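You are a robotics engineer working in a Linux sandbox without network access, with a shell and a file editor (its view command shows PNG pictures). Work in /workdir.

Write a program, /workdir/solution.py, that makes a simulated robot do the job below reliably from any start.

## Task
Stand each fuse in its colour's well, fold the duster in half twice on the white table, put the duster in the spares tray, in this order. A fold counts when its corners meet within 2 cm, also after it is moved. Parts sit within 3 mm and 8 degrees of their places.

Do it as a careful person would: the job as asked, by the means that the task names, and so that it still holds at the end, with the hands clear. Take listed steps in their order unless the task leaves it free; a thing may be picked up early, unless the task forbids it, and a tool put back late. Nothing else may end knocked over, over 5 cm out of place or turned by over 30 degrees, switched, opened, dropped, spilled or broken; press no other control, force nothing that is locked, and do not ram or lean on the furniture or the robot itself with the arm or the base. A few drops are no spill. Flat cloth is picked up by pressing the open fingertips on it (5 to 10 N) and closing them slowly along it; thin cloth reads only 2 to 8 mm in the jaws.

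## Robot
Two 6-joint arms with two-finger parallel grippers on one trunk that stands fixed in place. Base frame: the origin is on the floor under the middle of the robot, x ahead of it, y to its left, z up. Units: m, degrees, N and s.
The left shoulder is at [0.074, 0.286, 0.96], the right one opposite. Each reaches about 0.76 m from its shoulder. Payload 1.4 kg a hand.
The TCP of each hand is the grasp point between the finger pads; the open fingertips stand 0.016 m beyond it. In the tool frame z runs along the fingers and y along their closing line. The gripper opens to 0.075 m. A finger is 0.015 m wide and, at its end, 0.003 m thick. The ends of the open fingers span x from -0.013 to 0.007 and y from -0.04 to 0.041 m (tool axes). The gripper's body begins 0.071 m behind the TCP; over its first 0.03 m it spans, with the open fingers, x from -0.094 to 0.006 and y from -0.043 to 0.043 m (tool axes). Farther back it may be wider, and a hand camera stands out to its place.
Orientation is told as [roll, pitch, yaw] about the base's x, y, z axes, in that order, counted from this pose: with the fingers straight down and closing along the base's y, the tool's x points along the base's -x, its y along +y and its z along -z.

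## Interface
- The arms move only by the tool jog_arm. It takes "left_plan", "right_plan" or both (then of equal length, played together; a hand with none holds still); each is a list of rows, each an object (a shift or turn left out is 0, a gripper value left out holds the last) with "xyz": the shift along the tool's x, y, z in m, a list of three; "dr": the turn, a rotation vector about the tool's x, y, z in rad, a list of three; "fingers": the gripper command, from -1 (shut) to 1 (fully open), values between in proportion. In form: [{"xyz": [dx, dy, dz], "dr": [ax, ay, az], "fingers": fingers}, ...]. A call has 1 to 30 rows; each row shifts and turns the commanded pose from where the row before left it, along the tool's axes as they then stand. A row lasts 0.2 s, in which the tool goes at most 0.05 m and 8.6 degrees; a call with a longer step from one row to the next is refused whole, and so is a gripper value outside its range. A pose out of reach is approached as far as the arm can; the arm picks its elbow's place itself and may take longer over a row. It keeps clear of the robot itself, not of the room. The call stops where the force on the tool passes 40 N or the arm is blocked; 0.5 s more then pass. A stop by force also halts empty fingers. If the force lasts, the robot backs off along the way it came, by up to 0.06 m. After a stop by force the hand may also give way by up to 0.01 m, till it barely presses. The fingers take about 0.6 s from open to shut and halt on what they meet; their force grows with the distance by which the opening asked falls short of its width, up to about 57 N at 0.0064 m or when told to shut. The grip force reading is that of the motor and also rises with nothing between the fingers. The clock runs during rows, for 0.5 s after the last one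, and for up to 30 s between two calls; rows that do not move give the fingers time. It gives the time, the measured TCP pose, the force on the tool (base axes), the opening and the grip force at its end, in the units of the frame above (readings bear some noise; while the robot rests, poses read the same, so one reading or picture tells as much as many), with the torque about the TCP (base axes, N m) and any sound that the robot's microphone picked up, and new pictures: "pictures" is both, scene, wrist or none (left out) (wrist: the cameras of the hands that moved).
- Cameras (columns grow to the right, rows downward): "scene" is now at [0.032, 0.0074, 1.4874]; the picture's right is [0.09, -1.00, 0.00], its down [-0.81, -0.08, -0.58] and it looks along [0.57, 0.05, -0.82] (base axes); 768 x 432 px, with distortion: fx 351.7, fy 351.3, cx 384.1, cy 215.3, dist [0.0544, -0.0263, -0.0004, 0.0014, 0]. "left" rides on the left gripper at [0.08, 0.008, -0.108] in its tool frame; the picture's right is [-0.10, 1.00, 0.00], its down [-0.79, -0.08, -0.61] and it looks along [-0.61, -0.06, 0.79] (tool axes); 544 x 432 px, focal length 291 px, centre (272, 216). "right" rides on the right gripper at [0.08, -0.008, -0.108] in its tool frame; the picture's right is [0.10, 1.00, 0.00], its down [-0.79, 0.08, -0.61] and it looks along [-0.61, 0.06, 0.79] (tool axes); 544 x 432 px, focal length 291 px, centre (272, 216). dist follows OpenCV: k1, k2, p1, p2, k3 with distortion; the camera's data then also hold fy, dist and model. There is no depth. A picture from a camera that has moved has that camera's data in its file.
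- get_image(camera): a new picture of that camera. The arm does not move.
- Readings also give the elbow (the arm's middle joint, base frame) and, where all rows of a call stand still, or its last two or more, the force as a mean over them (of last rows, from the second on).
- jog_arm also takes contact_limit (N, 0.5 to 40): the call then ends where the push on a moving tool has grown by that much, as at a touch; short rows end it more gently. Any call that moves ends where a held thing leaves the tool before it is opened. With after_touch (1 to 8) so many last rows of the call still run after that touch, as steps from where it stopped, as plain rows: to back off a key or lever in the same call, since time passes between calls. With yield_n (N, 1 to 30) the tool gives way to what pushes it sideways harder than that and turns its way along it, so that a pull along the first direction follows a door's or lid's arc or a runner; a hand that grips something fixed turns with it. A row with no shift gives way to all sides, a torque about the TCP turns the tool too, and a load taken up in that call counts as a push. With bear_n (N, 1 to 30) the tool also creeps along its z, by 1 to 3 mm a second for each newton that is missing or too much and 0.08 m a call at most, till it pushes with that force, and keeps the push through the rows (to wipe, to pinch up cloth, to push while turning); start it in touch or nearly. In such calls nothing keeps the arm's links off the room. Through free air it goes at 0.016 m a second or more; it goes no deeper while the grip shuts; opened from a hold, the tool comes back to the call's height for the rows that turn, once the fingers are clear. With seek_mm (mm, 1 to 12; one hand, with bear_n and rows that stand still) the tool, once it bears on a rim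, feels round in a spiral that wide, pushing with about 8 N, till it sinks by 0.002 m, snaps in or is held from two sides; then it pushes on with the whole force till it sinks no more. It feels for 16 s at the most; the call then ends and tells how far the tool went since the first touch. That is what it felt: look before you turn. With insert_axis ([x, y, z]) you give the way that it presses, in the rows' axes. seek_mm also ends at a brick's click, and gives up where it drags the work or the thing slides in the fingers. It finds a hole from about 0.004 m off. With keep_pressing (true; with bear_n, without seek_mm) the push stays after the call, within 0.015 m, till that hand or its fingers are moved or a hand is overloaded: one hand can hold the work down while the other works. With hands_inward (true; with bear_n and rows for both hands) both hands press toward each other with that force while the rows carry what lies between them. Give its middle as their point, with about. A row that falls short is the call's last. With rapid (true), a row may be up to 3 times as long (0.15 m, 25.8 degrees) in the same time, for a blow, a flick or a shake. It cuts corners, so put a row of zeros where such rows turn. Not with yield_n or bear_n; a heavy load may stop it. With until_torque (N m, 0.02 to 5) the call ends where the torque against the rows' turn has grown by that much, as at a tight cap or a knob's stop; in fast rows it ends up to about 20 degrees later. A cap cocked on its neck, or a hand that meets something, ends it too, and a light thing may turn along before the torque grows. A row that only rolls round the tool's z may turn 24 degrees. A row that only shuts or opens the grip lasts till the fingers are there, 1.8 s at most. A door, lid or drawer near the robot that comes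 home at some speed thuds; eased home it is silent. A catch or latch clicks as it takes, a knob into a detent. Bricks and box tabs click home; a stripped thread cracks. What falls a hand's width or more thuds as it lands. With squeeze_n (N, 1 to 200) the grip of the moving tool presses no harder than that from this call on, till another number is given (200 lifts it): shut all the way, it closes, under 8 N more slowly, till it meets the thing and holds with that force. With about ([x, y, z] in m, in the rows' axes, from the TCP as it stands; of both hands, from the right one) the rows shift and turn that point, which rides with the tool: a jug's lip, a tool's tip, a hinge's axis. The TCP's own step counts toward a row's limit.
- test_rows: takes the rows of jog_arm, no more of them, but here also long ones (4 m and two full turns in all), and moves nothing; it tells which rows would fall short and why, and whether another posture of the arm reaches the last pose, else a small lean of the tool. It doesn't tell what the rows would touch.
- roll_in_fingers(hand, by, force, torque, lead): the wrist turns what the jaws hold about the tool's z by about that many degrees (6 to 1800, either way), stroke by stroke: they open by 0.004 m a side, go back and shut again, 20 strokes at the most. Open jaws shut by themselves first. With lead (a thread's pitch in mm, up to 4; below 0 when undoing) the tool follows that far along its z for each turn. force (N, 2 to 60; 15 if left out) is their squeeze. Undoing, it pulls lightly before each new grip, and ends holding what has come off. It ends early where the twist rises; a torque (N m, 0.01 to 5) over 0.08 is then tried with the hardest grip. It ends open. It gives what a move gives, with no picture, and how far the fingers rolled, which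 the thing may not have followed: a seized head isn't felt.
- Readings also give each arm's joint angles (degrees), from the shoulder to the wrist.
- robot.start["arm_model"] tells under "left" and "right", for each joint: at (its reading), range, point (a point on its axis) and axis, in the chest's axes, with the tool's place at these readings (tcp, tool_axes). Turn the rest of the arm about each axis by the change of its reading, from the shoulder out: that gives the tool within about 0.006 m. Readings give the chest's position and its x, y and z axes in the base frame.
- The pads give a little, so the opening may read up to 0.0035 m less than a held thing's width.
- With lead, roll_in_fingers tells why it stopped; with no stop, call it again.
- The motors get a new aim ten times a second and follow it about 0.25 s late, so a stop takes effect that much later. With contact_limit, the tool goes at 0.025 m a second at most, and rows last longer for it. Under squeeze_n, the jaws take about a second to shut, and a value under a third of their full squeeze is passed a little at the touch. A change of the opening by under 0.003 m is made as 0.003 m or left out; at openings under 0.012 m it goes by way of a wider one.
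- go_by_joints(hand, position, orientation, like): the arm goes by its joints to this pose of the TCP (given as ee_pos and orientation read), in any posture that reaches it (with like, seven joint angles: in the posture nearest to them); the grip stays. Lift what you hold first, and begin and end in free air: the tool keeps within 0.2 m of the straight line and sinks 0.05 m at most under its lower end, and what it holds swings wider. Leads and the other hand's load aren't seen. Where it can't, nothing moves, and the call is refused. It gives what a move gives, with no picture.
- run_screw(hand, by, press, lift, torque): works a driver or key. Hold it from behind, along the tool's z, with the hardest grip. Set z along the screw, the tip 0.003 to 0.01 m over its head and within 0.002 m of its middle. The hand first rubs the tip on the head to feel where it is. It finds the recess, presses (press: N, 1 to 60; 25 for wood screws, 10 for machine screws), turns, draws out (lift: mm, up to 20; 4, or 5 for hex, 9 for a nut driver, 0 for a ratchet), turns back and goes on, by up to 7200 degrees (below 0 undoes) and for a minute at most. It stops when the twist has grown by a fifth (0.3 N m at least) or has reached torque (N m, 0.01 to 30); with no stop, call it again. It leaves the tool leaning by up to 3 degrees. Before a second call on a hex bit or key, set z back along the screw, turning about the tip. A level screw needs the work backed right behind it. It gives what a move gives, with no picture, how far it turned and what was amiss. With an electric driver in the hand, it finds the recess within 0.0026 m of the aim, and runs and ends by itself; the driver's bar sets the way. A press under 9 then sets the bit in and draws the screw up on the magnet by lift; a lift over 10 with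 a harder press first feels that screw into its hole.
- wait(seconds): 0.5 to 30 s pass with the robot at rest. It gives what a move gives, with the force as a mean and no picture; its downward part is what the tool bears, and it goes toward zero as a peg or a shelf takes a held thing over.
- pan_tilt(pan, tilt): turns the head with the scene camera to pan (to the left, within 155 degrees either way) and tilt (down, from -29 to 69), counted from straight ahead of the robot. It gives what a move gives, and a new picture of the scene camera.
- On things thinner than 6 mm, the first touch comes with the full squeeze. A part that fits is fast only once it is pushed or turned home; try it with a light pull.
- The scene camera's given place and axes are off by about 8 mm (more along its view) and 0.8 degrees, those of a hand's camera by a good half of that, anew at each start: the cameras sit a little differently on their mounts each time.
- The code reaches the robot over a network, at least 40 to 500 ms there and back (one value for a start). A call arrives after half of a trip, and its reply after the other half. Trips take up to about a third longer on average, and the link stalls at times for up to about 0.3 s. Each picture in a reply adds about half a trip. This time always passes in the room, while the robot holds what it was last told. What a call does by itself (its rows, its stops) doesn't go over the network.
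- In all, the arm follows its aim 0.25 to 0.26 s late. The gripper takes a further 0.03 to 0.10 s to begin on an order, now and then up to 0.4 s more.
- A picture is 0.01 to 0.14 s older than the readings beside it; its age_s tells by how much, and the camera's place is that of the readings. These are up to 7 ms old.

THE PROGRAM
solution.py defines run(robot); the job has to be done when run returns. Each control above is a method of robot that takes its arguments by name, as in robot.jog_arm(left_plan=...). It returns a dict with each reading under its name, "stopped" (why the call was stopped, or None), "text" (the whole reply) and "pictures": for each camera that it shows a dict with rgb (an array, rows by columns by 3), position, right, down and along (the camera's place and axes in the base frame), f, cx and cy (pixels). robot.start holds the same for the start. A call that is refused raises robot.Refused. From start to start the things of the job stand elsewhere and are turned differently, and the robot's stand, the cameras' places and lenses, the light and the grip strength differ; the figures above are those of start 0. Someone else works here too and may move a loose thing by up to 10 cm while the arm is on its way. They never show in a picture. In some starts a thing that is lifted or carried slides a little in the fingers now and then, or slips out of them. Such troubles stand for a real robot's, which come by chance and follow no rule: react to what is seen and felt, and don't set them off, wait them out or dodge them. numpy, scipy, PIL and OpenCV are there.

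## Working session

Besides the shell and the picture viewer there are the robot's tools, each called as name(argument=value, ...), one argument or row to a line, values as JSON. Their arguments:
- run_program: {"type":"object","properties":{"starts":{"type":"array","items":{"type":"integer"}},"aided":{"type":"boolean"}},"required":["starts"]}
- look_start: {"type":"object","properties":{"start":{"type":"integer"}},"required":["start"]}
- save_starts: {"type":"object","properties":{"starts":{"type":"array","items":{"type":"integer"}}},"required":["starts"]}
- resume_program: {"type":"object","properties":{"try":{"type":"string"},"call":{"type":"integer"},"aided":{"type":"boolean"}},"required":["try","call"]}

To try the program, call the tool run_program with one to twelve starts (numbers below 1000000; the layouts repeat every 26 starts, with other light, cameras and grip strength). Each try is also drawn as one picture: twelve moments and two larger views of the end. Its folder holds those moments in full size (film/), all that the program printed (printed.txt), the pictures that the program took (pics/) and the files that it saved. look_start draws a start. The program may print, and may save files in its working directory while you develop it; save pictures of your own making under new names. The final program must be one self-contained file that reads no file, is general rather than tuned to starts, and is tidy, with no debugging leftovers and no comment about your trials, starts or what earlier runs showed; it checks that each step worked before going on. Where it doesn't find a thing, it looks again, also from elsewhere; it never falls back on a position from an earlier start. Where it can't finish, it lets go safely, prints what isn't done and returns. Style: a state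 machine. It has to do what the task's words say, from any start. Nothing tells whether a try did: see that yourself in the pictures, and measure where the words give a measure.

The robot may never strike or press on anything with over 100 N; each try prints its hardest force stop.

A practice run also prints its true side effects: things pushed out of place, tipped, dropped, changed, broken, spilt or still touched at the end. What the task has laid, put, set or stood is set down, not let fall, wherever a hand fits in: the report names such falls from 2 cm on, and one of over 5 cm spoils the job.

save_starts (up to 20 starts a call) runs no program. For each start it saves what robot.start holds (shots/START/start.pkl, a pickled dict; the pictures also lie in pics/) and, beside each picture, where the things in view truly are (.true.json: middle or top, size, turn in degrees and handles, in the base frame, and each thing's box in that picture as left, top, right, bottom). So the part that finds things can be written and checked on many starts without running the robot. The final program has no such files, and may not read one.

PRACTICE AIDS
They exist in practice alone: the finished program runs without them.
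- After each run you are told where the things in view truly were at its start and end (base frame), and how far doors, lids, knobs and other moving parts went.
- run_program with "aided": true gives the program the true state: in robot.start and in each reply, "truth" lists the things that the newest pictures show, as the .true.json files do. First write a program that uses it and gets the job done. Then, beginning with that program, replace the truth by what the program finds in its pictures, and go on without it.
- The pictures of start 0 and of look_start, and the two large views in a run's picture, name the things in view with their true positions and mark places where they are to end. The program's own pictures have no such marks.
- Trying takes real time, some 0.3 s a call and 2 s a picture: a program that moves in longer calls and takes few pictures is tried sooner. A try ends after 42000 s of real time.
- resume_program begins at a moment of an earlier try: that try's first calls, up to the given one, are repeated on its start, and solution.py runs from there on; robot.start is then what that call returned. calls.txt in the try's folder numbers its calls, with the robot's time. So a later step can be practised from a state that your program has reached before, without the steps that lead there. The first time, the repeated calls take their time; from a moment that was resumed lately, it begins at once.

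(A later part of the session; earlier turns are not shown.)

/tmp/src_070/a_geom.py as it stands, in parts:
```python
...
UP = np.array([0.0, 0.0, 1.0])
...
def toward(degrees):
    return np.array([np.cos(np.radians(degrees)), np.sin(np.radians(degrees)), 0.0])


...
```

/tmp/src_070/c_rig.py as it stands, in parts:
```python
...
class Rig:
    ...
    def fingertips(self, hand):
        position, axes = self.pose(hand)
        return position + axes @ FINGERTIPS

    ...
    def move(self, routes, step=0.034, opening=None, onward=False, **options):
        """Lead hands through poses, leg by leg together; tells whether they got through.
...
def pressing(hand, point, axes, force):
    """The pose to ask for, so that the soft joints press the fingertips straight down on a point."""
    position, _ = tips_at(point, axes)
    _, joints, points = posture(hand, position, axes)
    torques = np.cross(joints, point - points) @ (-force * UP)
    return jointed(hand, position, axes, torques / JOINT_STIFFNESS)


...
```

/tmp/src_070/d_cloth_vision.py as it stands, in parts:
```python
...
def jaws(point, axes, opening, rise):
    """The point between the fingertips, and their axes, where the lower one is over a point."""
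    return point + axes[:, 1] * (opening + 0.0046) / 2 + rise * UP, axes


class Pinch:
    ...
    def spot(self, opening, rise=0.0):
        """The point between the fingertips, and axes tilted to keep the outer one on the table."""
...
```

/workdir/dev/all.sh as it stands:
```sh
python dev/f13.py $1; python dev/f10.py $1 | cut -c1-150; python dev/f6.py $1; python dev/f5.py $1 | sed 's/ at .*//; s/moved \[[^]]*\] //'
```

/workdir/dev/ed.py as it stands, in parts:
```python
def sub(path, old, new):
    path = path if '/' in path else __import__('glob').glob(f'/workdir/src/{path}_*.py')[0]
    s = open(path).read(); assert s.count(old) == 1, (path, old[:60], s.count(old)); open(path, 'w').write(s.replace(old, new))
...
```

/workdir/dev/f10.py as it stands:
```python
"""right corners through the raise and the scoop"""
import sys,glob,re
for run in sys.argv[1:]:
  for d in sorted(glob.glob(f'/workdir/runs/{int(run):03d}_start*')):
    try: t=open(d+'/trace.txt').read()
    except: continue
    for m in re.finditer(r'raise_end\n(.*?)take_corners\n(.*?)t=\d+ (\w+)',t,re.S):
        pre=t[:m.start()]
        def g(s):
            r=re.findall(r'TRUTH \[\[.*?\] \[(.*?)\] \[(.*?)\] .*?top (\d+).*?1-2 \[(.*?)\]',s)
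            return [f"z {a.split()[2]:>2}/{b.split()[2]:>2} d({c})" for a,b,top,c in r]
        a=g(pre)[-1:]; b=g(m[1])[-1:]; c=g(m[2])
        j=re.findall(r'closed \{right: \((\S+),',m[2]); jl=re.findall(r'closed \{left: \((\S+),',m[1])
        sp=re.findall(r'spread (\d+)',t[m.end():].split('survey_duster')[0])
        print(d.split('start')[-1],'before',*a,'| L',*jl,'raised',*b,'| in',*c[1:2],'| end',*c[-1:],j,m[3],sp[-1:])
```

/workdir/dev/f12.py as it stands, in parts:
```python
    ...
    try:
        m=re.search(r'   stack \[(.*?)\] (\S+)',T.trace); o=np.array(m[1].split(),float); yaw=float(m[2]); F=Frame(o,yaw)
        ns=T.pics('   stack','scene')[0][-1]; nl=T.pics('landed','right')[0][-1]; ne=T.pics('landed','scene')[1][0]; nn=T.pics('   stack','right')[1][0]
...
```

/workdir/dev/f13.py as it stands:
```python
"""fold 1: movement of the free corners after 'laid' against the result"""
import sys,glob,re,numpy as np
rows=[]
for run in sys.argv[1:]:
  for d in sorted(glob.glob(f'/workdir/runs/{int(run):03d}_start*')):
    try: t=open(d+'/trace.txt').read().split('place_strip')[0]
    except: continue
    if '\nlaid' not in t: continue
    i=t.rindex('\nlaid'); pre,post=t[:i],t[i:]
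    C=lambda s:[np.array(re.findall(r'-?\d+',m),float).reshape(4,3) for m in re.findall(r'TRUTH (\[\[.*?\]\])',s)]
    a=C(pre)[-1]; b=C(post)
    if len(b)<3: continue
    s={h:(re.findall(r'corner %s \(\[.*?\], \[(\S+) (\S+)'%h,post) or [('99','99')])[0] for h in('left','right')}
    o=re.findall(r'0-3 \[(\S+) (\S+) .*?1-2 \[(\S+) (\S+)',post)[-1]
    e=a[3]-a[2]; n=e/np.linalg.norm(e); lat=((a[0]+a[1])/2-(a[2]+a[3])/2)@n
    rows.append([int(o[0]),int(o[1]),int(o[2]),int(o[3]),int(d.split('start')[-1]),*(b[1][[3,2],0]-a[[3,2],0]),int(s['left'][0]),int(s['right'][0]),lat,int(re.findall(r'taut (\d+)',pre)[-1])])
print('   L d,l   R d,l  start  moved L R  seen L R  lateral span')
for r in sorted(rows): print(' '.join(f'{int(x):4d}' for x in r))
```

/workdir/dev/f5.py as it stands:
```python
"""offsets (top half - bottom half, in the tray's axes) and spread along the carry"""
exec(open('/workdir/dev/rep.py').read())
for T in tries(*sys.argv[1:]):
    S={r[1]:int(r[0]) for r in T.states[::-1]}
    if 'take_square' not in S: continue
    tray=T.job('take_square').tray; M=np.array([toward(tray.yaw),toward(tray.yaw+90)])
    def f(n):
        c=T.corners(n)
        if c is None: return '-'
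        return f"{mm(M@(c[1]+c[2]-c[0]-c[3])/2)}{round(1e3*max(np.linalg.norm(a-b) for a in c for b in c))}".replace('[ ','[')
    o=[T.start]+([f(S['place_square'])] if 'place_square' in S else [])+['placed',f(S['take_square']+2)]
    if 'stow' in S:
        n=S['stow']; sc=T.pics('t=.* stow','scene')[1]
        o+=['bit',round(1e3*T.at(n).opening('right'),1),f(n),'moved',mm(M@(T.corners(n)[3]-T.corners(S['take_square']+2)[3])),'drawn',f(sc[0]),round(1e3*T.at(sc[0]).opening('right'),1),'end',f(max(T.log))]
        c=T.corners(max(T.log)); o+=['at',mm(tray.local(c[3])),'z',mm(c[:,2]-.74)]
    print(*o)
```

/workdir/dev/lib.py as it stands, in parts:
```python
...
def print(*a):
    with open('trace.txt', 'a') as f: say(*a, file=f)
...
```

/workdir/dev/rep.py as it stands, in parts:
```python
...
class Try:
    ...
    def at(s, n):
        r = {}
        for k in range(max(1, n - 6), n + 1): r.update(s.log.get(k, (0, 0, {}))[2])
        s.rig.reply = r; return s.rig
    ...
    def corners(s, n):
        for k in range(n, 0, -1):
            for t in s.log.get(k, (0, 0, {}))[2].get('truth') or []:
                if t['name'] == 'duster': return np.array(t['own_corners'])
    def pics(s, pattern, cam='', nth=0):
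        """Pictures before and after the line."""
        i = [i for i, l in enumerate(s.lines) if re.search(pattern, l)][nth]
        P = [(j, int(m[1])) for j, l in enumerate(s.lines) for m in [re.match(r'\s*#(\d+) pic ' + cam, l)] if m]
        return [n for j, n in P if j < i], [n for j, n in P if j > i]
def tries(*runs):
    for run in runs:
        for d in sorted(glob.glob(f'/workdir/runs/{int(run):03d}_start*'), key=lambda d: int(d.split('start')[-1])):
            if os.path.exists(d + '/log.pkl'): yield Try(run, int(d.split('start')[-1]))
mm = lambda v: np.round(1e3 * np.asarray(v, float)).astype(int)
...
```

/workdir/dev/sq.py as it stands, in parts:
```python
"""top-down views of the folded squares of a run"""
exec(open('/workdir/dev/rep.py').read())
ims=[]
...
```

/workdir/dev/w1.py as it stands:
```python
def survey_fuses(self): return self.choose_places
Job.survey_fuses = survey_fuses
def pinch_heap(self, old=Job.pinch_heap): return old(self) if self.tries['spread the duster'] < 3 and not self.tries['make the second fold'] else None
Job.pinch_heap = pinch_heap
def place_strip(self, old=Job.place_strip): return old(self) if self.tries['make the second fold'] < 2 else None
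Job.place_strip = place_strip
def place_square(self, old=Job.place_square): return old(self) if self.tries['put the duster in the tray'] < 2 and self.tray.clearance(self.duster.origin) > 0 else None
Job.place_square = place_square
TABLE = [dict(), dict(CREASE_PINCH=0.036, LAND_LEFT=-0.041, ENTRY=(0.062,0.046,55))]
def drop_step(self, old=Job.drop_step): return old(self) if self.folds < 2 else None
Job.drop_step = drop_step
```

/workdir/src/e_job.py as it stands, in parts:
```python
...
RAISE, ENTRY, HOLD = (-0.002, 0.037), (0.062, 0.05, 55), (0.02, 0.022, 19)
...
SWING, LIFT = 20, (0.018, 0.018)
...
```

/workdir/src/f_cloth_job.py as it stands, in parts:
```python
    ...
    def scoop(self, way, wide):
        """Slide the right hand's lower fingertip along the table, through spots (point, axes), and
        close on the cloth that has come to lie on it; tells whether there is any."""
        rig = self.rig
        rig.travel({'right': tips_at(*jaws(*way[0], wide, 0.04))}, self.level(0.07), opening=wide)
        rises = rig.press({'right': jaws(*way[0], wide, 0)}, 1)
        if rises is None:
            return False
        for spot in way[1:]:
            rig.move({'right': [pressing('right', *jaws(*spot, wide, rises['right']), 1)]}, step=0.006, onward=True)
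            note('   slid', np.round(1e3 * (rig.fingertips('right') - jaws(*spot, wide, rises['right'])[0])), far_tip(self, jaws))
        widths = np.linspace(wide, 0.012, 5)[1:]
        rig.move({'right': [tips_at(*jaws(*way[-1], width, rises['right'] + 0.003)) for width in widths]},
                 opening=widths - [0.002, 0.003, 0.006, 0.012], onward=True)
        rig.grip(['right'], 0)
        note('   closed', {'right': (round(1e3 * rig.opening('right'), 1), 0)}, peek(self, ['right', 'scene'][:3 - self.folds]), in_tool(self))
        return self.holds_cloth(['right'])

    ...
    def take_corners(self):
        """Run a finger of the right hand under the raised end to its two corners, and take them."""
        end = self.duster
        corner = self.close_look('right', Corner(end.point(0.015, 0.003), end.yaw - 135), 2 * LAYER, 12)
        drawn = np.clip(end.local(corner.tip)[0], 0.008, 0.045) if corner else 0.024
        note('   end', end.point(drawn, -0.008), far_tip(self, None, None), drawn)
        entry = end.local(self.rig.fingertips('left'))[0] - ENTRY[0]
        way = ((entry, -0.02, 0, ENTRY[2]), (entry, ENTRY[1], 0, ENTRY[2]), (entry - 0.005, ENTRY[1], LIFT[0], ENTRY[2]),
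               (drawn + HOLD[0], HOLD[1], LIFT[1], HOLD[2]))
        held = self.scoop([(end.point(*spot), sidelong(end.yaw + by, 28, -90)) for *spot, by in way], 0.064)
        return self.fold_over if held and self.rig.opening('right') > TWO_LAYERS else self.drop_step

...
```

```bash
cd /workdir && cat > dev/f14.py <<'E'
"""decompose the landing error"""
exec(open('/workdir/dev/rep.py').read())
rows=[]
for T in tries(*sys.argv[1:]):
    if 'landed' not in T.trace: continue
    try:
        nl=T.pics('landed','right')[0][-1]; ne=T.pics('landed','scene')[1][0]; ns=T.pics('   stack','scene')[0][-1]
        m=re.search(r'stack \[(.*?)\] (\S+)',T.trace); yaw=float(m[2]); M=np.array([toward(yaw),toward(yaw+90),UP])
        s=T.corners(ns); c=T.corners(nl); e=T.corners(ne); rig=T.at(nl); tip=rig.fingertips('right'); lt=rig.fingertips('left')
        rel=M@((c[1]+c[2])/2-tip)
        d=np.array(re.findall(r'1-2 \[(.*?)\]',T.trace[:T.trace.index(' fold_over')])[-1].split(),int)
        r=[T.start,d[1]<-2 ,*mm(M@((s[0]+s[3])/2-np.array(m[1].split(),float)))[:2],*mm(M@(tip-(c[0]+c[3])/2)),mm(np.hypot(rel[0],rel[2])),mm(rel[1]),*mm(M@((e[1]+e[2])/2-tip))[:2],*mm(M@((e[0]+e[3]-c[0]-c[3])/2))[:2],*mm(M@(e[1]+e[2]-e[0]-e[3])/2)[:2],*mm(M@(e[0]-e[3]))[:2],*mm(M@(e[1]-e[2]))[:2],mm(e[:,2].max()-.74),mm(max(np.linalg.norm(a-b) for a in e for b in e))]
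        rows.append(r)
    except Exception as ex: print(T.start,repr(ex))
R=np.array(sorted(rows,key=lambda r:(r[1],r[-1])),int)
print('start c | bot-stack | tip-bot    | inset  | top-tip | slid   | fin    | 0-3    | 1-2    | z spread')
for r in R: print('%5d %d | %3d %3d | %3d %3d %3d | %3d %3d | %3d %3d | %3d %3d | %3d %3d | %3d %3d | %3d %3d | %2d %2d'%tuple(r))
for k in (0,1):
    if (R[:,1]==k).any(): print('mean',np.round(R[R[:,1]==k,2:].mean(0)).astype(int)); print('sd  ',np.round(R[R[:,1]==k,2:].std(0)).astype(int))
E
python dev/f14.py 68 69 70
```

```text
start c | bot-stack | tip-bot    | inset  | top-tip | slid   | fin    | 0-3    | 1-2    | z spread
  694 0 |  11 -18 |  19 -19  17 |  27   3 | -25  22 |  -2   0 |  -4   3 |   5   3 |   2   4 |  6  8
  688 0 |   9 -15 |  20 -17  23 |  19  11 | -29  38 |  -9  15 |   0   6 |   1   4 |  -1   1 |  6  9
  731 0 |  -4  -2 |  42 -39  22 |  36  21 | -51  39 |  -4   0 |  -5   0 |  -1   5 |   1  -2 |  8 10
  733 0 |   3 -13 |  27 -27  17 |  29   9 | -23  21 |   0   0 |   3  -6 |  -2   2 |  -4  -5 |  5 10
  690 0 |   3 -20 |  26 -18  18 |  28   8 | -30  31 |  -8  12 |   4   1 |   1   4 |  -1   0 | 10 11
  685 0 |   3  -7 |  27 -33  24 |  23  17 | -28  25 |   0   0 |  -1  -8 |   1   6 |   3  -3 |  6 13
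  729 0 |  -5 -15 |  41 -23  11 |  30  10 | -39  31 |  -4   1 |   6   6 |   3   5 |   2   2 |  7 13
  730 0 |  20 -12 |  13 -37   5 |  38  31 | -12  40 |  -2  -1 |   4   5 |   8   3 |   3  -1 | 11 13
  661 0 |   3  -9 |  33 -35   7 |  29  38 | -32  46 |  -8   5 |   9   6 |  -1   2 |   6   1 | 11 14
  734 0 |   3 -12 |  31 -25  18 |  29   7 | -31  37 |   0   0 |   0  12 |  -3   0 |   2   4 |  6 14
  659 0 |  -2 -11 |  28 -27  22 |  21  18 | -28  36 |  -1  -1 |   1   9 |   0   5 |   1  -5 |  5 15
  705 0 |   5 -14 |  31 -31   5 |  29  24 | -32  35 |  -9   3 |   9   0 |   8   9 |   3 -13 | 13 16
  703 0 |  -8 -11 |  43 -32  13 |  34  28 | -37  44 |  -5   3 |  11   9 |   0   4 |   1   1 | 11 17
  707 0 |  -2 -15 |  29 -25  22 |  20  13 | -16  23 |   0   0 |  13  -2 |   0   5 |   8   1 | 11 17
  708 0 |   5 -11 |  30 -31  11 |  20  15 | -21  27 |   0   0 |  10  -4 |   3   1 |  -5 -18 | 12 19
  728 0 |   7 -21 |  26 -20  10 |  30  12 | -29  40 |  -3   2 |   0  17 |  -3   4 |   1  -1 |  8 21
  695 0 | -20 -20 |  46 -21  21 |  33   0 | -38  26 |   0   0 |   7   4 |  15   7 |   8   9 | 16 23
  706 0 |   5   4 |  32 -52  23 |  34  32 | -40  44 |  -2   0 |  -6  -8 | -21 -10 |  -6 -14 |  5 28
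  628 0 |   0 -13 |  38 -28  11 |  21  30 | -24  34 |  -2   1 |  16   5 |  -1  -4 |  26 -26 | 10 36
  625 1 |   2  -4 |  39 -35  20 |  35   1 | -51  37 |  -6   3 |  -7   0 |   4   4 |  -4   9 | 10 11
  629 1 |   3 -10 |  39 -18  15 |  42  -1 | -44  16 |  -2  -2 |  -3   1 |   2   1 |   1   9 | 11 11
  736 1 |   8 -13 |  38 -32  17 |  39   2 | -59  54 | -18  18 |  -3   4 |   5   3 |  -4   9 |  9 11
  630 1 |  -7 -30 |  31 -13  17 |  32 -10 | -34  20 |  -2   0 |  -1   7 |  -1   4 |   1   6 |  8 12
  627 1 |   1  -1 |  36 -38  13 |  38   6 | -57  38 | -16   5 |  -5  -6 |   8   8 |  -1   7 |  7 16
  738 1 |  -3  -6 |  40 -34  14 |  37  12 | -38  40 |  -3  -1 |   6   8 |  -1   2 |  -5   8 | 13 16
  662 1 |  14 -14 |  18 -25  23 |  14  10 | -15  19 |  -2   2 |   5  -8 |   3   2 |  18   1 |  6 18
  687 1 |   2  -9 |  40 -34  22 |  31  16 | -44  47 |  -8   0 |   4  13 |  -1   4 |  -2   8 |  7 19
  732 1 |   6 -10 |  32 -31  22 |  34   8 | -51  39 |  -8   2 | -11   6 |   9   6 |   1  16 | 12 20
  664 1 |  11  -8 |  20 -36  18 |  28  32 | -31  46 |  -2   0 |  -8  10 | -19  -9 |  -5   8 |  6 22
  632 1 |   4 -10 |  35 -30  18 |  41  -2 | -62  46 | -17  27 |  -9 -11 |   4   5 |  -4  10 | 16 24
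  735 1 |   6  -9 |  36 -25  25 |  28  16 | -52  59 | -15  15 |  -1  19 |   6  10 |  -3   6 |  5 27
  668 1 |  -1 -14 |  30 -25  27 |  15  -3 | -30  15 |  -3  -1 |   3  -8 |   0   6 |   1  -3 | 29 28
  710 1 |  -6  -6 |  46 -32  29 |  43  -2 | -96  49 | -32  34 | -18 -17 |  -2   1 | -12   3 | 14 28
  669 1 | -21  -8 |  55 -28  21 |  42  11 | -63   6 |  -2  -1 |  -6 -21 |   0   1 |   1  14 |  7 29
  739 1 |  13   3 |  35 -43  21 |  35  13 | -65  55 | -20  18 |  -9  -7 |   4   5 |   3  15 | 25 30
  737 1 |   1 -22 |  29 -18   3 |  29   9 | -23 -11 |  -7   2 |  14 -32 |  -2   5 |  15  45 | 42 57
mean [  2 -12  31 -28  16  28  17 -30  34  -3   2   4   3   1   3   3  -3   9  16]
sd   [ 8  6  8  8  6  6 10  9  8  3  4  6  7  7  4  7  8  3  7]
mean [  2 -10  35 -29  19  33   7 -48  34 -10   7  -3  -2   1   3   0  10  13  22]
sd   [ 8  7  8  8  6  8 10 19 19  8 11  7 13  6  4  7 10 10 11]
```

```bash
cd /workdir && PYTHONPATH=dev python - <<'E'
from ed import *
sub('f',"""            rig.move({'right': [pressing('right', *jaws(*spot, wide, rises['right']), 1)]}, step=0.006, onward=True)""",
"""            force = 1 if spot[0][2] == way[0][0][2] else -0.5
            rig.move({'right': [pressing('right', *jaws(*spot, wide, rises['right']), force)]}, step=0.006, onward=True)""")
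s=open('dev/w1.py').read()
import re
s=re.sub(r'TABLE = .*',"TABLE = [dict(LIFT=(0.024, 0.02)), dict(LIFT=(0.016, 0.012), RAISE=(0, 0.027), ENTRY=(0.064, 0.042, 55))]",s)
open('dev/w1.py','w').write(s)
s=open('dev/f10.py').read()
s=s.replace("""'| in',*c[1:2],'| end'""","""*[x for part in m[2].split('   slid')[1:-1] for x in ['|',*g(part)[-1:]]],'| end'""").replace("'before',*a,'| L'","'L'")
open('dev/f10.py','w').write(s)
open('dev/all.sh','w').write("python dev/f13.py $1; python dev/f10.py $1 | cut -c1-160; python dev/f14.py $1; python dev/f5.py $1 | sed 's/ at .*//; s/moved \\[[^]]*\\] //'\n")
E
python dev/build.py extra=w1 && V=0 timeout 600 python dev/mock.py 3 c | tail -2
```

```text
1992 lines
The job is done.
time 7.059438228607178
```

run_program(
  starts=[755,757,758,759,760,762,789,791,792,794,798,799],
  aided=true,
)

```text
start 755: the program ran to its end; ended at 390 s after 188 calls; force stops 0; side effects: none; picture: runs/073_start755/film.png
truly, at the start (base frame, m): green spare fuse middle [0.306, -0.33, 0.769], turned -76.0 degrees; red spare fuse middle [0.301, -0.127, 0.769], turned -52.0 degrees; blue spare fuse middle [0.342, -0.467, 0.769], turned -68.0 degrees; yellow spare fuse middle [0.304, -0.233, 0.769], turned -93.0 degrees; white spare fuse middle [0.323, -0.42, 0.769], turned -92.0 degrees; duster middle [0.469, 0.184, 0.762], its own corners [[0.407, 0.269, 0.741], [0.392, 0.139, 0.768], [0.453, 0.082, 0.741], [0.573, 0.306, 0.741]], 29% lying open; white table top [0.533, -0.021, 0.74], turned -81.0 degrees; spares tray top [0.574, -0.318, 0.744], turned -81.0 degrees; spares tray middle [0.544, -0.323, 0.755], turned -81.0 degrees
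truly, at the end (base frame, m): green spare fuse middle [0.306, -0.33, 0.769], turned -76.0 degrees; red spare fuse middle [0.301, -0.127, 0.769], turned -52.0 degrees; blue spare fuse middle [0.342, -0.467, 0.769], turned -68.0 degrees; yellow spare fuse middle [0.304, -0.233, 0.769], turned -93.0 degrees; white spare fuse middle [0.323, -0.42, 0.769], turned -92.0 degrees; duster middle [0.566, -0.332, 0.75], its own corners [[0.483, -0.246, 0.748], [0.492, -0.233, 0.745], [0.493, -0.236, 0.75], [0.482, -0.246, 0.745]], 25% lying open; white table top [0.533, -0.021, 0.74], turned -81.0 degrees; spares tray top [0.574, -0.318, 0.744], turned -81.0 degrees; spares tray middle [0.544, -0.323, 0.755], turned -81.0 degrees
The job is done.

start 757: the program ran to its end; ended at 331 s after 174 calls; force stops 0; side effects: none; picture: runs/073_start757/film.png
truly, at the start (base frame, m): green spare fuse middle [0.298, -0.284, 0.769], turned -94.0 degrees; red spare fuse middle [0.269, -0.168, 0.769], turned -86.0 degrees; blue spare fuse middle [0.311, -0.423, 0.769], turned -100.0 degrees; yellow spare fuse middle [0.285, -0.218, 0.769], turned -92.0 degrees; white spare fuse middle [0.3, -0.333, 0.769], turned -75.0 degrees; duster middle [0.479, 0.199, 0.762], its own corners [[0.423, 0.288, 0.741], [0.398, 0.16, 0.768], [0.455, 0.098, 0.741], [0.592, 0.312, 0.741]], 29% lying open; white table top [0.527, -0.01, 0.74], turned -86.0 degrees; spares tray top [0.545, -0.31, 0.744], turned -86.0 degrees; spares tray middle [0.514, -0.312, 0.755], turned -86.0 degrees
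truly, at the end (base frame, m): green spare fuse middle [0.298, -0.284, 0.769], turned -94.0 degrees; red spare fuse middle [0.269, -0.168, 0.769], turned -86.0 degrees; blue spare fuse middle [0.311, -0.423, 0.769], turned -100.0 degrees; yellow spare fuse middle [0.285, -0.218, 0.769], turned -92.0 degrees; white spare fuse middle [0.3, -0.333, 0.769], turned -75.0 degrees; duster middle [0.541, -0.321, 0.75], its own corners [[0.44, -0.263, 0.748], [0.45, -0.25, 0.745], [0.447, -0.229, 0.745], [0.441, -0.264, 0.745]], 27% lying open; white table top [0.527, -0.01, 0.74], turned -86.0 degrees; spares tray top [0.545, -0.31, 0.744], turned -86.0 degrees; spares tray middle [0.514, -0.312, 0.755], turned -86.0 degrees
The job is done.

start 758: the program ran to its end; ended at 328 s after 172 calls; force stops 0; side effects: none; picture: runs/073_start758/film.png
truly, at the start (base frame, m): green spare fuse middle [0.323, -0.283, 0.769], turned -110.0 degrees; red spare fuse middle [0.284, -0.19, 0.769], turned -66.0 degrees; blue spare fuse middle [0.373, -0.461, 0.769], turned -56.0 degrees; yellow spare fuse middle [0.292, -0.111, 0.769], turned -104.0 degrees; white spare fuse middle [0.33, -0.337, 0.769], turned -80.0 degrees; duster middle [0.428, 0.215, 0.762], its own corners [[0.36, 0.296, 0.741], [0.353, 0.166, 0.768], [0.418, 0.112, 0.741], [0.524, 0.343, 0.741]], 29% lying open; white table top [0.504, 0.014, 0.74], turned -78.0 degrees; spares tray top [0.563, -0.28, 0.744], turned -78.0 degrees; spares tray middle [0.532, -0.286, 0.755], turned -78.0 degrees
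truly, at the end (base frame, m): green spare fuse middle [0.323, -0.283, 0.769], turned -110.0 degrees; red spare fuse middle [0.284, -0.19, 0.769], turned -66.0 degrees; blue spare fuse middle [0.373, -0.461, 0.769], turned -56.0 degrees; yellow spare fuse middle [0.292, -0.111, 0.769], turned -104.0 degrees; white spare fuse middle [0.33, -0.337, 0.769], turned -80.0 degrees; duster middle [0.561, -0.293, 0.749], its own corners [[0.485, -0.201, 0.748], [0.464, -0.225, 0.745], [0.465, -0.216, 0.745], [0.477, -0.207, 0.745]], 27% lying open; white table top [0.504, 0.014, 0.74], turned -78.0 degrees; spares tray top [0.563, -0.28, 0.744], turned -78.0 degrees; spares tray middle [0.532, -0.286, 0.755], turned -78.0 degrees
The job is done.

start 759: the program ran to its end; ended at 310 s after 176 calls; force stops 0; side effects: none; picture: runs/073_start759/film.png
truly, at the start (base frame, m): green spare fuse middle [0.278, -0.343, 0.769], turned -86.0 degrees; red spare fuse middle [0.401, -0.155, 0.769], turned -119.0 degrees; blue spare fuse middle [0.302, -0.462, 0.769], turned -82.0 degrees; yellow spare fuse middle [0.286, -0.249, 0.769], turned -69.0 degrees; white spare fuse middle [0.277, -0.414, 0.769], turned -82.0 degrees; duster middle [0.454, 0.16, 0.762], its own corners [[0.396, 0.248, 0.741], [0.374, 0.119, 0.768], [0.433, 0.059, 0.741], [0.563, 0.277, 0.741]], 29% lying open; white table top [0.508, -0.047, 0.74], turned -84.0 degrees; spares tray top [0.534, -0.346, 0.744], turned -84.0 degrees; spares tray middle [0.504, -0.349, 0.755], turned -84.0 degrees
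truly, at the end (base frame, m): green spare fuse middle [0.278, -0.343, 0.769], turned -86.0 degrees; red spare fuse middle [0.401, -0.155, 0.769], turned -119.0 degrees; blue spare fuse middle [0.302, -0.462, 0.769], turned -82.0 degrees; yellow spare fuse middle [0.286, -0.249, 0.769], turned -69.0 degrees; white spare fuse middle [0.277, -0.414, 0.769], turned -82.0 degrees; duster middle [0.532, -0.354, 0.749], its own corners [[0.439, -0.273, 0.748], [0.443, -0.269, 0.748], [0.44, -0.271, 0.752], [0.435, -0.283, 0.745]], 25% lying open; white table top [0.508, -0.047, 0.74], turned -84.0 degrees; spares tray top [0.534, -0.346, 0.744], turned -84.0 degrees; spares tray middle [0.504, -0.349, 0.755], turned -84.0 degrees
The job is done.

start 760: the program ran to its end; ended at 306 s after 177 calls; force stops 0; side effects: none; picture: runs/073_start760/film.png
truly, at the start (base frame, m): green spare fuse middle [0.244, -0.33, 0.769], turned -75.0 degrees; red spare fuse middle [0.279, -0.18, 0.769], turned -113.0 degrees; blue spare fuse middle [0.249, -0.452, 0.769], turned -67.0 degrees; yellow spare fuse middle [0.251, -0.22, 0.769], turned -80.0 degrees; white spare fuse middle [0.25, -0.405, 0.769], turned -85.0 degrees; duster middle [0.451, 0.155, 0.762], its own corners [[0.396, 0.244, 0.741], [0.37, 0.117, 0.768], [0.426, 0.054, 0.741], [0.565, 0.267, 0.741]], 29% lying open; white table top [0.497, -0.055, 0.74], turned -86.0 degrees; spares tray top [0.511, -0.355, 0.744], turned -86.0 degrees; spares tray middle [0.48, -0.357, 0.755], turned -86.0 degrees
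truly, at the end (base frame, m): green spare fuse middle [0.244, -0.33, 0.769], turned -75.0 degrees; red spare fuse middle [0.279, -0.18, 0.769], turned -113.0 degrees; blue spare fuse middle [0.249, -0.452, 0.769], turned -67.0 degrees; yellow spare fuse middle [0.251, -0.22, 0.769], turned -80.0 degrees; white spare fuse middle [0.25, -0.405, 0.769], turned -85.0 degrees; duster middle [0.507, -0.369, 0.749], its own corners [[0.417, -0.297, 0.747], [0.418, -0.271, 0.745], [0.414, -0.277, 0.751], [0.419, -0.298, 0.745]], 27% lying open; white table top [0.497, -0.055, 0.74], turned -86.0 degrees; spares tray top [0.511, -0.355, 0.744], turned -86.0 degrees; spares tray middle [0.48, -0.357, 0.755], turned -86.0 degrees
The job is done.

start 762: the program ran to its end; ended at 316 s after 187 calls; force stops 0; side effects: none; picture: runs/073_start762/film.png
truly, at the start (base frame, m): green spare fuse middle [0.317, -0.218, 0.769], turned -60.0 degrees; red spare fuse middle [0.285, -0.092, 0.769], turned -85.0 degrees; blue spare fuse middle [0.364, -0.336, 0.769], turned -61.0 degrees; yellow spare fuse middle [0.292, -0.138, 0.769], turned -83.0 degrees; white spare fuse middle [0.337, -0.283, 0.769], turned -91.0 degrees; duster middle [0.402, 0.316, 0.762], its own corners [[0.329, 0.391, 0.741], [0.331, 0.261, 0.768], [0.4, 0.212, 0.741], [0.488, 0.45, 0.741]], 29% lying open; white table top [0.493, 0.121, 0.74], turned -74.0 degrees; spares tray top [0.575, -0.167, 0.744], turned -74.0 degrees; spares tray middle [0.545, -0.176, 0.755], turned -74.0 degrees
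truly, at the end (base frame, m): green spare fuse middle [0.317, -0.218, 0.769], turned -60.0 degrees; red spare fuse middle [0.303, -0.06, 0.751], turned -29.0 degrees; blue spare fuse middle [0.364, -0.336, 0.769], turned -61.0 degrees; yellow spare fuse middle [0.292, -0.138, 0.769], turned -83.0 degrees; white spare fuse middle [0.337, -0.283, 0.769], turned -91.0 degrees; duster middle [0.573, -0.179, 0.75], its own corners [[0.474, -0.111, 0.746], [0.474, -0.101, 0.747], [0.471, -0.105, 0.754], [0.478, -0.113, 0.745]], 26% lying open; white table top [0.493, 0.121, 0.74], turned -74.0 degrees; spares tray top [0.575, -0.167, 0.744], turned -74.0 degrees; spares tray middle [0.545, -0.176, 0.755], turned -74.0 degrees
The job is done.

start 789: the program ran to its end; ended at 327 s after 168 calls; force stops 0; side effects: none; picture: runs/073_start789/film.png
truly, at the start (base frame, m): green spare fuse middle [0.271, -0.331, 0.769], turned -81.0 degrees; red spare fuse middle [0.283, -0.128, 0.769], turned -116.0 degrees; blue spare fuse middle [0.303, -0.453, 0.769], turned -103.0 degrees; yellow spare fuse middle [0.26, -0.198, 0.769], turned -113.0 degrees; white spare fuse middle [0.3, -0.408, 0.769], turned -74.0 degrees; duster middle [0.437, 0.182, 0.762], its own corners [[0.376, 0.267, 0.741], [0.359, 0.138, 0.768], [0.42, 0.08, 0.741], [0.542, 0.303, 0.741]], 29% lying open; white table top [0.5, -0.024, 0.74], turned -82.0 degrees; spares tray top [0.538, -0.321, 0.744], turned -82.0 degrees; spares tray middle [0.507, -0.326, 0.755], turned -82.0 degrees
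truly, at the end (base frame, m): green spare fuse middle [0.271, -0.331, 0.769], turned -81.0 degrees; red spare fuse middle [0.283, -0.128, 0.769], turned -116.0 degrees; blue spare fuse middle [0.303, -0.453, 0.769], turned -103.0 degrees; yellow spare fuse middle [0.26, -0.198, 0.769], turned -113.0 degrees; white spare fuse middle [0.3, -0.408, 0.769], turned -74.0 degrees; duster middle [0.535, -0.328, 0.75], its own corners [[0.445, -0.256, 0.747], [0.44, -0.244, 0.745], [0.439, -0.246, 0.748], [0.438, -0.258, 0.745]], 25% lying open; white table top [0.5, -0.024, 0.74], turned -82.0 degrees; spares tray top [0.538, -0.321, 0.744], turned -82.0 degrees; spares tray middle [0.507, -0.326, 0.755], turned -82.0 degrees
The job is done.

start 791: the program ran to its end; ended at 303 s after 172 calls; force stops 0; side effects: none; picture: runs/073_start791/film.png
truly, at the start (base frame, m): green spare fuse middle [0.34, -0.308, 0.769], turned -90.0 degrees; red spare fuse middle [0.375, -0.114, 0.769], turned -90.0 degrees; blue spare fuse middle [0.396, -0.472, 0.769], turned -76.0 degrees; yellow spare fuse middle [0.33, -0.229, 0.769], turned -88.0 degrees; white spare fuse middle [0.348, -0.383, 0.769], turned -77.0 degrees; duster middle [0.446, 0.207, 0.762], its own corners [[0.376, 0.285, 0.741], [0.373, 0.155, 0.768], [0.44, 0.104, 0.741], [0.538, 0.338, 0.741]], 29% lying open; white table top [0.529, 0.009, 0.74], turned -76.0 degrees; spares tray top [0.597, -0.283, 0.744], turned -76.0 degrees; spares tray middle [0.567, -0.291, 0.755], turned -76.0 degrees
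truly, at the end (base frame, m): green spare fuse middle [0.34, -0.308, 0.769], turned -90.0 degrees; red spare fuse middle [0.375, -0.114, 0.769], turned -90.0 degrees; blue spare fuse middle [0.396, -0.472, 0.769], turned -76.0 degrees; yellow spare fuse middle [0.33, -0.229, 0.769], turned -88.0 degrees; white spare fuse middle [0.348, -0.383, 0.769], turned -77.0 degrees; duster middle [0.593, -0.298, 0.749], its own corners [[0.525, -0.198, 0.749], [0.514, -0.202, 0.75], [0.513, -0.203, 0.758], [0.518, -0.204, 0.748]], 26% lying open; white table top [0.529, 0.009, 0.74], turned -76.0 degrees; spares tray top [0.597, -0.283, 0.744], turned -76.0 degrees; spares tray middle [0.567, -0.291, 0.755], turned -76.0 degrees
The job is done.

start 792: the program ran to its end; ended at 325 s after 171 calls; force stops 0; side effects: none; picture: runs/073_start792/film.png
truly, at the start (base frame, m): green spare fuse middle [0.278, -0.248, 0.769], turned -93.0 degrees; red spare fuse middle [0.289, -0.133, 0.769], turned -97.0 degrees; blue spare fuse middle [0.327, -0.425, 0.769], turned -71.0 degrees; yellow spare fuse middle [0.294, -0.201, 0.769], turned -89.0 degrees; white spare fuse middle [0.289, -0.311, 0.769], turned -88.0 degrees; duster middle [0.431, 0.251, 0.762], its own corners [[0.367, 0.334, 0.741], [0.355, 0.205, 0.768], [0.417, 0.148, 0.741], [0.533, 0.374, 0.741]], 29% lying open; white table top [0.499, 0.047, 0.74], turned -80.0 degrees; spares tray top [0.545, -0.249, 0.744], turned -80.0 degrees; spares tray middle [0.514, -0.254, 0.755], turned -80.0 degrees
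truly, at the end (base frame, m): green spare fuse middle [0.278, -0.248, 0.769], turned -93.0 degrees; red spare fuse middle [0.289, -0.133, 0.769], turned -97.0 degrees; blue spare fuse middle [0.327, -0.425, 0.769], turned -71.0 degrees; yellow spare fuse middle [0.294, -0.201, 0.769], turned -89.0 degrees; white spare fuse middle [0.289, -0.311, 0.769], turned -88.0 degrees; duster middle [0.546, -0.257, 0.75], its own corners [[0.432, -0.195, 0.747], [0.451, -0.192, 0.748], [0.449, -0.19, 0.753], [0.446, -0.188, 0.745]], 26% lying open; white table top [0.499, 0.047, 0.74], turned -80.0 degrees; spares tray top [0.545, -0.249, 0.744], turned -80.0 degrees; spares tray middle [0.514, -0.254, 0.755], turned -80.0 degrees
The job is done.

start 794: the program ran to its end; ended at 328 s after 172 calls; force stops 0; side effects: none; picture: runs/073_start794/film.png
truly, at the start (base frame, m): green spare fuse middle [0.334, -0.312, 0.769], turned -83.0 degrees; red spare fuse middle [0.346, -0.11, 0.769], turned -68.0 degrees; blue spare fuse middle [0.347, -0.473, 0.769], turned -62.0 degrees; yellow spare fuse middle [0.302, -0.183, 0.769], turned -58.0 degrees; white spare fuse middle [0.328, -0.248, 0.769], turned -64.0 degrees; duster middle [0.449, 0.201, 0.762], its own corners [[0.383, 0.283, 0.741], [0.373, 0.154, 0.768], [0.437, 0.098, 0.741], [0.548, 0.327, 0.741]], 29% lying open; white table top [0.521, -0.001, 0.74], turned -79.0 degrees; spares tray top [0.574, -0.296, 0.744], turned -79.0 degrees; spares tray middle [0.543, -0.302, 0.755], turned -79.0 degrees
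truly, at the end (base frame, m): green spare fuse middle [0.334, -0.312, 0.769], turned -83.0 degrees; red spare fuse middle [0.346, -0.11, 0.769], turned -68.0 degrees; blue spare fuse middle [0.347, -0.473, 0.769], turned -62.0 degrees; yellow spare fuse middle [0.302, -0.183, 0.769], turned -58.0 degrees; white spare fuse middle [0.328, -0.248, 0.769], turned -64.0 degrees; duster middle [0.571, -0.305, 0.749], its own corners [[0.483, -0.224, 0.748], [0.481, -0.219, 0.75], [0.481, -0.221, 0.751], [0.48, -0.223, 0.746]], 25% lying open; white table top [0.521, -0.001, 0.74], turned -79.0 degrees; spares tray top [0.574, -0.296, 0.744], turned -79.0 degrees; spares tray middle [0.543, -0.302, 0.755], turned -79.0 degrees
The job is done.

start 798: the program ran to its end; ended at 327 s after 173 calls; force stops 0; side effects: none; picture: runs/073_start798/film.png
truly, at the start (base frame, m): green spare fuse middle [0.299, -0.283, 0.769], turned -80.0 degrees; red spare fuse middle [0.252, -0.119, 0.769], turned -88.0 degrees; blue spare fuse middle [0.326, -0.393, 0.769], turned -78.0 degrees; yellow spare fuse middle [0.278, -0.201, 0.769], turned -99.0 degrees; white spare fuse middle [0.311, -0.342, 0.769], turned -83.0 degrees; duster middle [0.422, 0.238, 0.762], its own corners [[0.356, 0.319, 0.741], [0.347, 0.189, 0.768], [0.411, 0.135, 0.741], [0.52, 0.364, 0.741]], 29% lying open; white table top [0.496, 0.036, 0.74], turned -79.0 degrees; spares tray top [0.551, -0.259, 0.744], turned -79.0 degrees; spares tray middle [0.521, -0.265, 0.755], turned -79.0 degrees
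truly, at the end (base frame, m): green spare fuse middle [0.299, -0.283, 0.769], turned -80.0 degrees; red spare fuse middle [0.252, -0.119, 0.769], turned -88.0 degrees; blue spare fuse middle [0.326, -0.393, 0.769], turned -78.0 degrees; yellow spare fuse middle [0.278, -0.201, 0.769], turned -99.0 degrees; white spare fuse middle [0.311, -0.342, 0.769], turned -83.0 degrees; duster middle [0.547, -0.266, 0.749], its own corners [[0.454, -0.186, 0.747], [0.453, -0.185, 0.748], [0.452, -0.187, 0.75], [0.455, -0.187, 0.745]], 26% lying open; white table top [0.496, 0.036, 0.74], turned -79.0 degrees; spares tray top [0.551, -0.259, 0.744], turned -79.0 degrees; spares tray middle [0.521, -0.265, 0.755], turned -79.0 degrees
The job is done.

start 799: the program ran to its end; ended at 184 s after 81 calls; force stops 0; side effects: none; picture: runs/073_start799/film.png
truly, at the start (base frame, m): green spare fuse middle [0.291, -0.306, 0.769], turned -87.0 degrees; red spare fuse middle [0.353, -0.138, 0.769], turned -96.0 degrees; blue spare fuse middle [0.422, -0.507, 0.769], turned -84.0 degrees; yellow spare fuse middle [0.283, -0.181, 0.769], turned -100.0 degrees; white spare fuse middle [0.318, -0.396, 0.769], turned -75.0 degrees; duster middle [0.466, 0.178, 0.762], its own corners [[0.407, 0.265, 0.741], [0.388, 0.136, 0.768], [0.448, 0.077, 0.741], [0.573, 0.297, 0.741]], 29% lying open; white table top [0.525, -0.028, 0.74], turned -83.0 degrees; spares tray top [0.558, -0.326, 0.744], turned -83.0 degrees; spares tray middle [0.527, -0.33, 0.755], turned -83.0 degrees
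truly, at the end (base frame, m): green spare fuse middle [0.291, -0.306, 0.769], turned -87.0 degrees; red spare fuse middle [0.353, -0.138, 0.769], turned -96.0 degrees; blue spare fuse middle [0.422, -0.507, 0.769], turned -84.0 degrees; yellow spare fuse middle [0.283, -0.181, 0.769], turned -100.0 degrees; white spare fuse middle [0.318, -0.396, 0.769], turned -75.0 degrees; duster middle [0.469, 0.203, 0.742], its own corners [[0.273, 0.375, 0.742], [0.392, 0.053, 0.742], [0.663, 0.022, 0.742], [0.639, 0.379, 0.746]], 89% lying open; white table top [0.525, -0.028, 0.74], turned -83.0 degrees; spares tray top [0.558, -0.326, 0.744], turned -83.0 degrees; spares tray middle [0.527, -0.33, 0.755], turned -83.0 degrees
Not done: stand the fuses in their wells; fold the duster twice; put the duster in the tray
```

```bash
cd /workdir && sh dev/all.sh 073
```

```text
   L d,l   R d,l  start  moved L R  seen L R  lateral span
  -4    6    6    6  762   17  -23   -6  -14    9  337
  -3    3    5    4  760   13  -17  -19  -15   16  335
   0    4    6    3  798   13  -17  -18  -14    9  341
   2    5    6    6  755   15  -20   -7  -16   18  330
   2    5    9    6  757   10  -17  -23  -19   16  337
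   4    1    6    5  794   10  -15  -18   -9    0  340
  10   -1    9    3  789    4   -9  -17   -8   -1  345
  14   -3    1    3  792   14  -19   -5  -15    8  339
  18    8    1    9  759    7  -12  -28  -15    1  344
  21    3    4    9  791    5  -10  -17   -3    5  341
  28   -6    4   13  758   10  -14  -12   -5    0  336
755 L 6.1 raised z 11/ 1 d(4 8 10) | z 16/ 8 d(3 10 8) | z 35/32 d(8 7 3) | end z 35/37 d(3 14 -2) ['2.3'] fold_over ['24']
757 L 6.7 raised z 25/18 d(7 12 7) | z 28/22 d(7 14 6) | z 39/37 d(10 15 2) | end z 36/39 d(6 9 -3) ['2.8'] fold_over ['37']
758 L 7.7 raised z 17/12 d(2 16 5) | z 34/29 d(2 18 5) | z 38/40 d(6 15 -2) | end z 43/43 d(1 14 0) ['2.8'] fold_over ['47']
759 L 6.7 raised z  9/ 1 d(3 11 8) | z 18/12 d(1 12 6) | z 31/26 d(8 7 5) | end z 32/33 d(1 10 -1) ['2.6'] fold_over ['23']
760 L 6.3 raised z  9/ 1 d(6 6 8) | z 24/18 d(4 9 6) | z 33/29 d(9 3 4) | end z 32/34 d(5 9 -2) ['2.5'] fold_over ['22']
762 L 6.8 raised z 20/12 d(5 11 8) | z 25/19 d(3 12 6) | z 37/35 d(8 10 2) | end z 40/42 d(5 9 -2) ['2.7'] fold_over ['13']
789 L 6 raised z  8/ 1 d(6 7 7) | z 19/ 4 d(-1 8 15) | z 38/33 d(12 2 5) | end z 47/48 d(3 6 -1) ['2.4'] fold_over ['19']
791 L 7.3 raised z 13/ 4 d(2 10 9) | z 45/41 d(2 15 4) | z 46/45 d(7 14 1) | end z 49/49 d(2 9 0) ['2.6'] fold_over ['26']
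792 L 6.5 raised z 10/ 1 d(3 5 9) | z 25/17 d(0 8 8) | z 44/39 d(7 4 5) | end z 50/44 d(6 12 6) ['2.3'] fold_over ['25']
794 L 7.1 raised z  8/ 1 d(5 5 7) | z 53/22 d(-9 14 31) | z 49/43 d(8 3 6) | end z 50/50 d(4 4 0) ['2.5'] fold_over ['7']
798 L 6.4 raised z  8/ 1 d(6 6 7) | z 30/20 d(-2 10 10) | z 50/45 d(7 1 5) | end z 51/51 d(4 3 0) ['2.7'] fold_over ['19']
start c | bot-stack | tip-bot    | inset  | top-tip | slid   | fin    | 0-3    | 1-2    | z spread
  794 0 |  13 -20 |  24 -21   9 |  34   9 | -32  19 |  -7   2 |  -1  -3 |   2  -3 |  -1  -4 |  8  7
  762 0 |  -2 -12 |  43 -28  26 |  36  15 | -48  21 |  -2   0 |  -3  -7 |  -4   5 |   3  -6 |  6 13
  789 0 |   2  -3 |  33 -25  17 |  25  16 | -36  43 |  -3   3 |   0  15 |   8   4 |   0   1 |  9 19
  798 0 |   6 -13 |  29 -22  19 |  31 -11 | -36  15 |  -4   8 |  -3 -15 |  -1   3 |   0  -4 |  7 19
  760 0 |   4 -21 |  32 -18   9 |  23  -8 | -33  43 |  -2  13 |   0  12 |  -3   1 |  10  17 |  9 22
  759 0 |   2 -14 |  27 -20  15 |  26   2 | -20  26 |  -2   0 |   9   6 |  10  10 |   1   2 | 17 23
  755 0 |  -5 -14 |  40 -26  21 |  31   0 | -42  41 |  -6  -6 |   3  20 |   1   4 |  -2   4 |  5 24
  792 0 |  19  -9 |  29 -22  22 |  20 -21 | -42  24 | -23  20 |  10 -19 | -17  -8 |  -1  -3 | 10 25
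  791 0 |   8 -12 |  40 -36  14 |  44  20 | -74  48 | -23  24 | -11 -13 |   9  12 |   1  -5 |  9 26
  757 0 |   1 -17 |  33 -17  23 |  25  11 | -37  32 |  -2  -1 |  -2  16 | -15  18 |   2 -21 |  4 37
  758 0 |  13 -14 |  30 -34  15 |  46   5 | -75  29 | -26  27 | -18 -32 |  11   7 |   0 -12 |  3 47
mean [  6 -14  33 -24  17  31   3 -43  31  -9   8  -1  -2   0   5   1  -3   8  24]
sd   [ 7  5  6  6  5  8 12 16 11  9 11  8 16  9  7  3  9  4 10]
755 [2 20]24 placed [3 21]25 bit 6.1 [5 21]25 drawn [12  7]21 6.1 end [11 10]16
757 [-4 16]37 placed [-2 16]36 bit 9.0 [-3 18]39 drawn [10 23]34 8.7 end [9 24]36
758 [-18 -32]47 placed [-19 -31]46 bit 3.7 [-20 -30]46 drawn [-19 -13]32 3.7 end [-19 -13]32
759 [8 7]23 placed [8 7]22 bit 3.3 [8 7]21 drawn [6 6]15 3.3 end [5 8]16
760 [-2 12]22 placed [-1 14]23 bit 9.5 [-1 15]22 drawn [-1 24]27 9.5 end [0 24]27
762 [-3 -7]13 placed [-4 -7]14 bit 3.2 [-5 -5]12 drawn [-2  9]13 3.2 end [-1 10]14
789 [0 15]19 placed [1 16]19 bit 3.4 [2 16]19 drawn [-1 10]12 3.4 end [-1 12]14
791 [-12 -12]26 placed [-12 -12]26 bit 4.0 [-12 -12]26 drawn [-9 -2]16 3.6 end [-8  0]16
792 [11 -18]25 placed [ 8 -20]26 bit 5.7 [ 7 -18]25 drawn [11 -1]20 5.5 end [11 -1]19
794 [-1 -3]7 placed [-1 -3]7 bit 4.0 [-1 -3]8 drawn [-1  2]5 3.7 end [0 4]6
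798 [-4 -15]19 placed [-3 -13]16 bit 6.7 [-3 -10]14 drawn [-1  0]5 3.7 end [-2  1]6
```

```bash
cd /workdir && for s in 758 791 792 755; do echo $s; sed -n '/   landed/,/survey_duster/p' runs/073_start$s/trace.txt | grep -v "pic\|arrive" | sed 's/ top.*//' | cut -c1-120; done; python dev/at.py 073 '   alone' -3,-2,1,2 4 0.6 - 758 791 792 755; tail -12 runs/073_start799/trace.txt | cut -c1-200
```

```text
758
   landed rel tips [[-30 -1 35] [-25 15 40]]
TRUTH [[438 122 3] [432 79 50] [433 96 54] [424 111 1]]
TRUTH [[437 121 3] [431 77 47] [432 95 51] [424 111 1]]
   released 
   alone rel tips [[-29 -1 35] [-24 16 39]]
TRUTH [[436 120 8] [422 73 30] [424 93 40] [424 111 1]]
TRUTH [[406 142 3] [391 97 1] [389 109 1] [397 133 1]]
   released 
#135 t=253 survey_duster
791
   landed rel tips [[-29 19 30] [-26 29 35]]
TRUTH [[418 131 12] [411 107 52] [412 118 57] [408 117 12]]
TRUTH [[418 131 12] [411 106 52] [412 118 57] [408 117 12]]
   released 
TRUTH [[418 131 12] [410 106 52] [412 118 57] [408 117 12]]
   alone rel tips [[-30 19 30] [-25 30 35]]
TRUTH [[418 131 12] [403 101 36] [405 108 45] [408 117 12]]
TRUTH [[390 151 5] [378 128 4] [376 133 9] [383 138 7]]
   released 
#135 t=237 survey_duster
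792
   landed rel tips [[-19 -24 6] [-15 -16 17]]
TRUTH [[431 121 13] [453 79 35] [455 88 47] [434 122 1]]
   released 
TRUTH [[431 121 13] [453 78 35] [455 87 47] [434 122 1]]
   alone rel tips [[-19 -24 6] [-15 -16 18]]
TRUTH [[427 120 6] [446 91 19] [447 98 35] [433 123 1]]
TRUTH [[398 131 10] [419 119 5] [419 122 7] [413 142 1]]
   released 
#134 t=252 survey_duster
755
   landed rel tips [[-22 -6 20] [-20 9 27]]
   released 
   alone rel tips [[-22 -6 19] [-20 9 26]]
TRUTH [[423 115 5] [448 78 41] [442 90 51] [422 110 1]]
TRUTH [[418 108 2] [416 128 1] [419 125 5] [418 104 1]]
   released 
#133 t=277 survey_duster
(1036, 1844, 3)
   arrive {left: [-2.5478 -1.4607 -1.5195], right: [-2.3694 -1.6057 -5.9595]} ([0.1 0 0], [0.3 -0.6 -0.4])
   arrive {left: [-0.4554 -0.1618 -0.0874], right: [0.686 0.4319 -0.2699]} ([0.2 -0.3 0.2], [-0 0.2 0.2])
   pressed {left: ([-6.1 0.2 -1.3], 7.4), right: ([-1.5 -2.5 2.9], 8.3)}
TRUTH [[304 363 15] [384 51 2] [658 20 3] [639 378 6]] top 18 | 0-3 [-335 -3 9] 1-2 [-273 41 -1] 2-3 [6 -358 -3] spread 493
   closed {left: (1.9, 0, [-11 7 -1]), right: (0, 6, [-2 -10 -3])}
#75 t=170 drop_step
TRUTH [[306 364 40] [384 51 2] [658 20 3] [639 378 6]] top 40 | 0-3 [-333 -2 34] 1-2 [-273 41 -1] 2-3 [6 -358 -3] spread 494
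TRUTH [[273 375 2] [392 53 2] [663 22 2] [639 379 6]] top 18 | 0-3 [-366 9 -4] 1-2 [-270 40 0] 2-3 [12 -358 -4] spread 526
#78 t=175 survey_duster
  #81 pic scene
survey [0.313 0.0157 0.739] 3.428 size 0.3678 0.3655 0.9394
#81 t=184 pinch_heap
```

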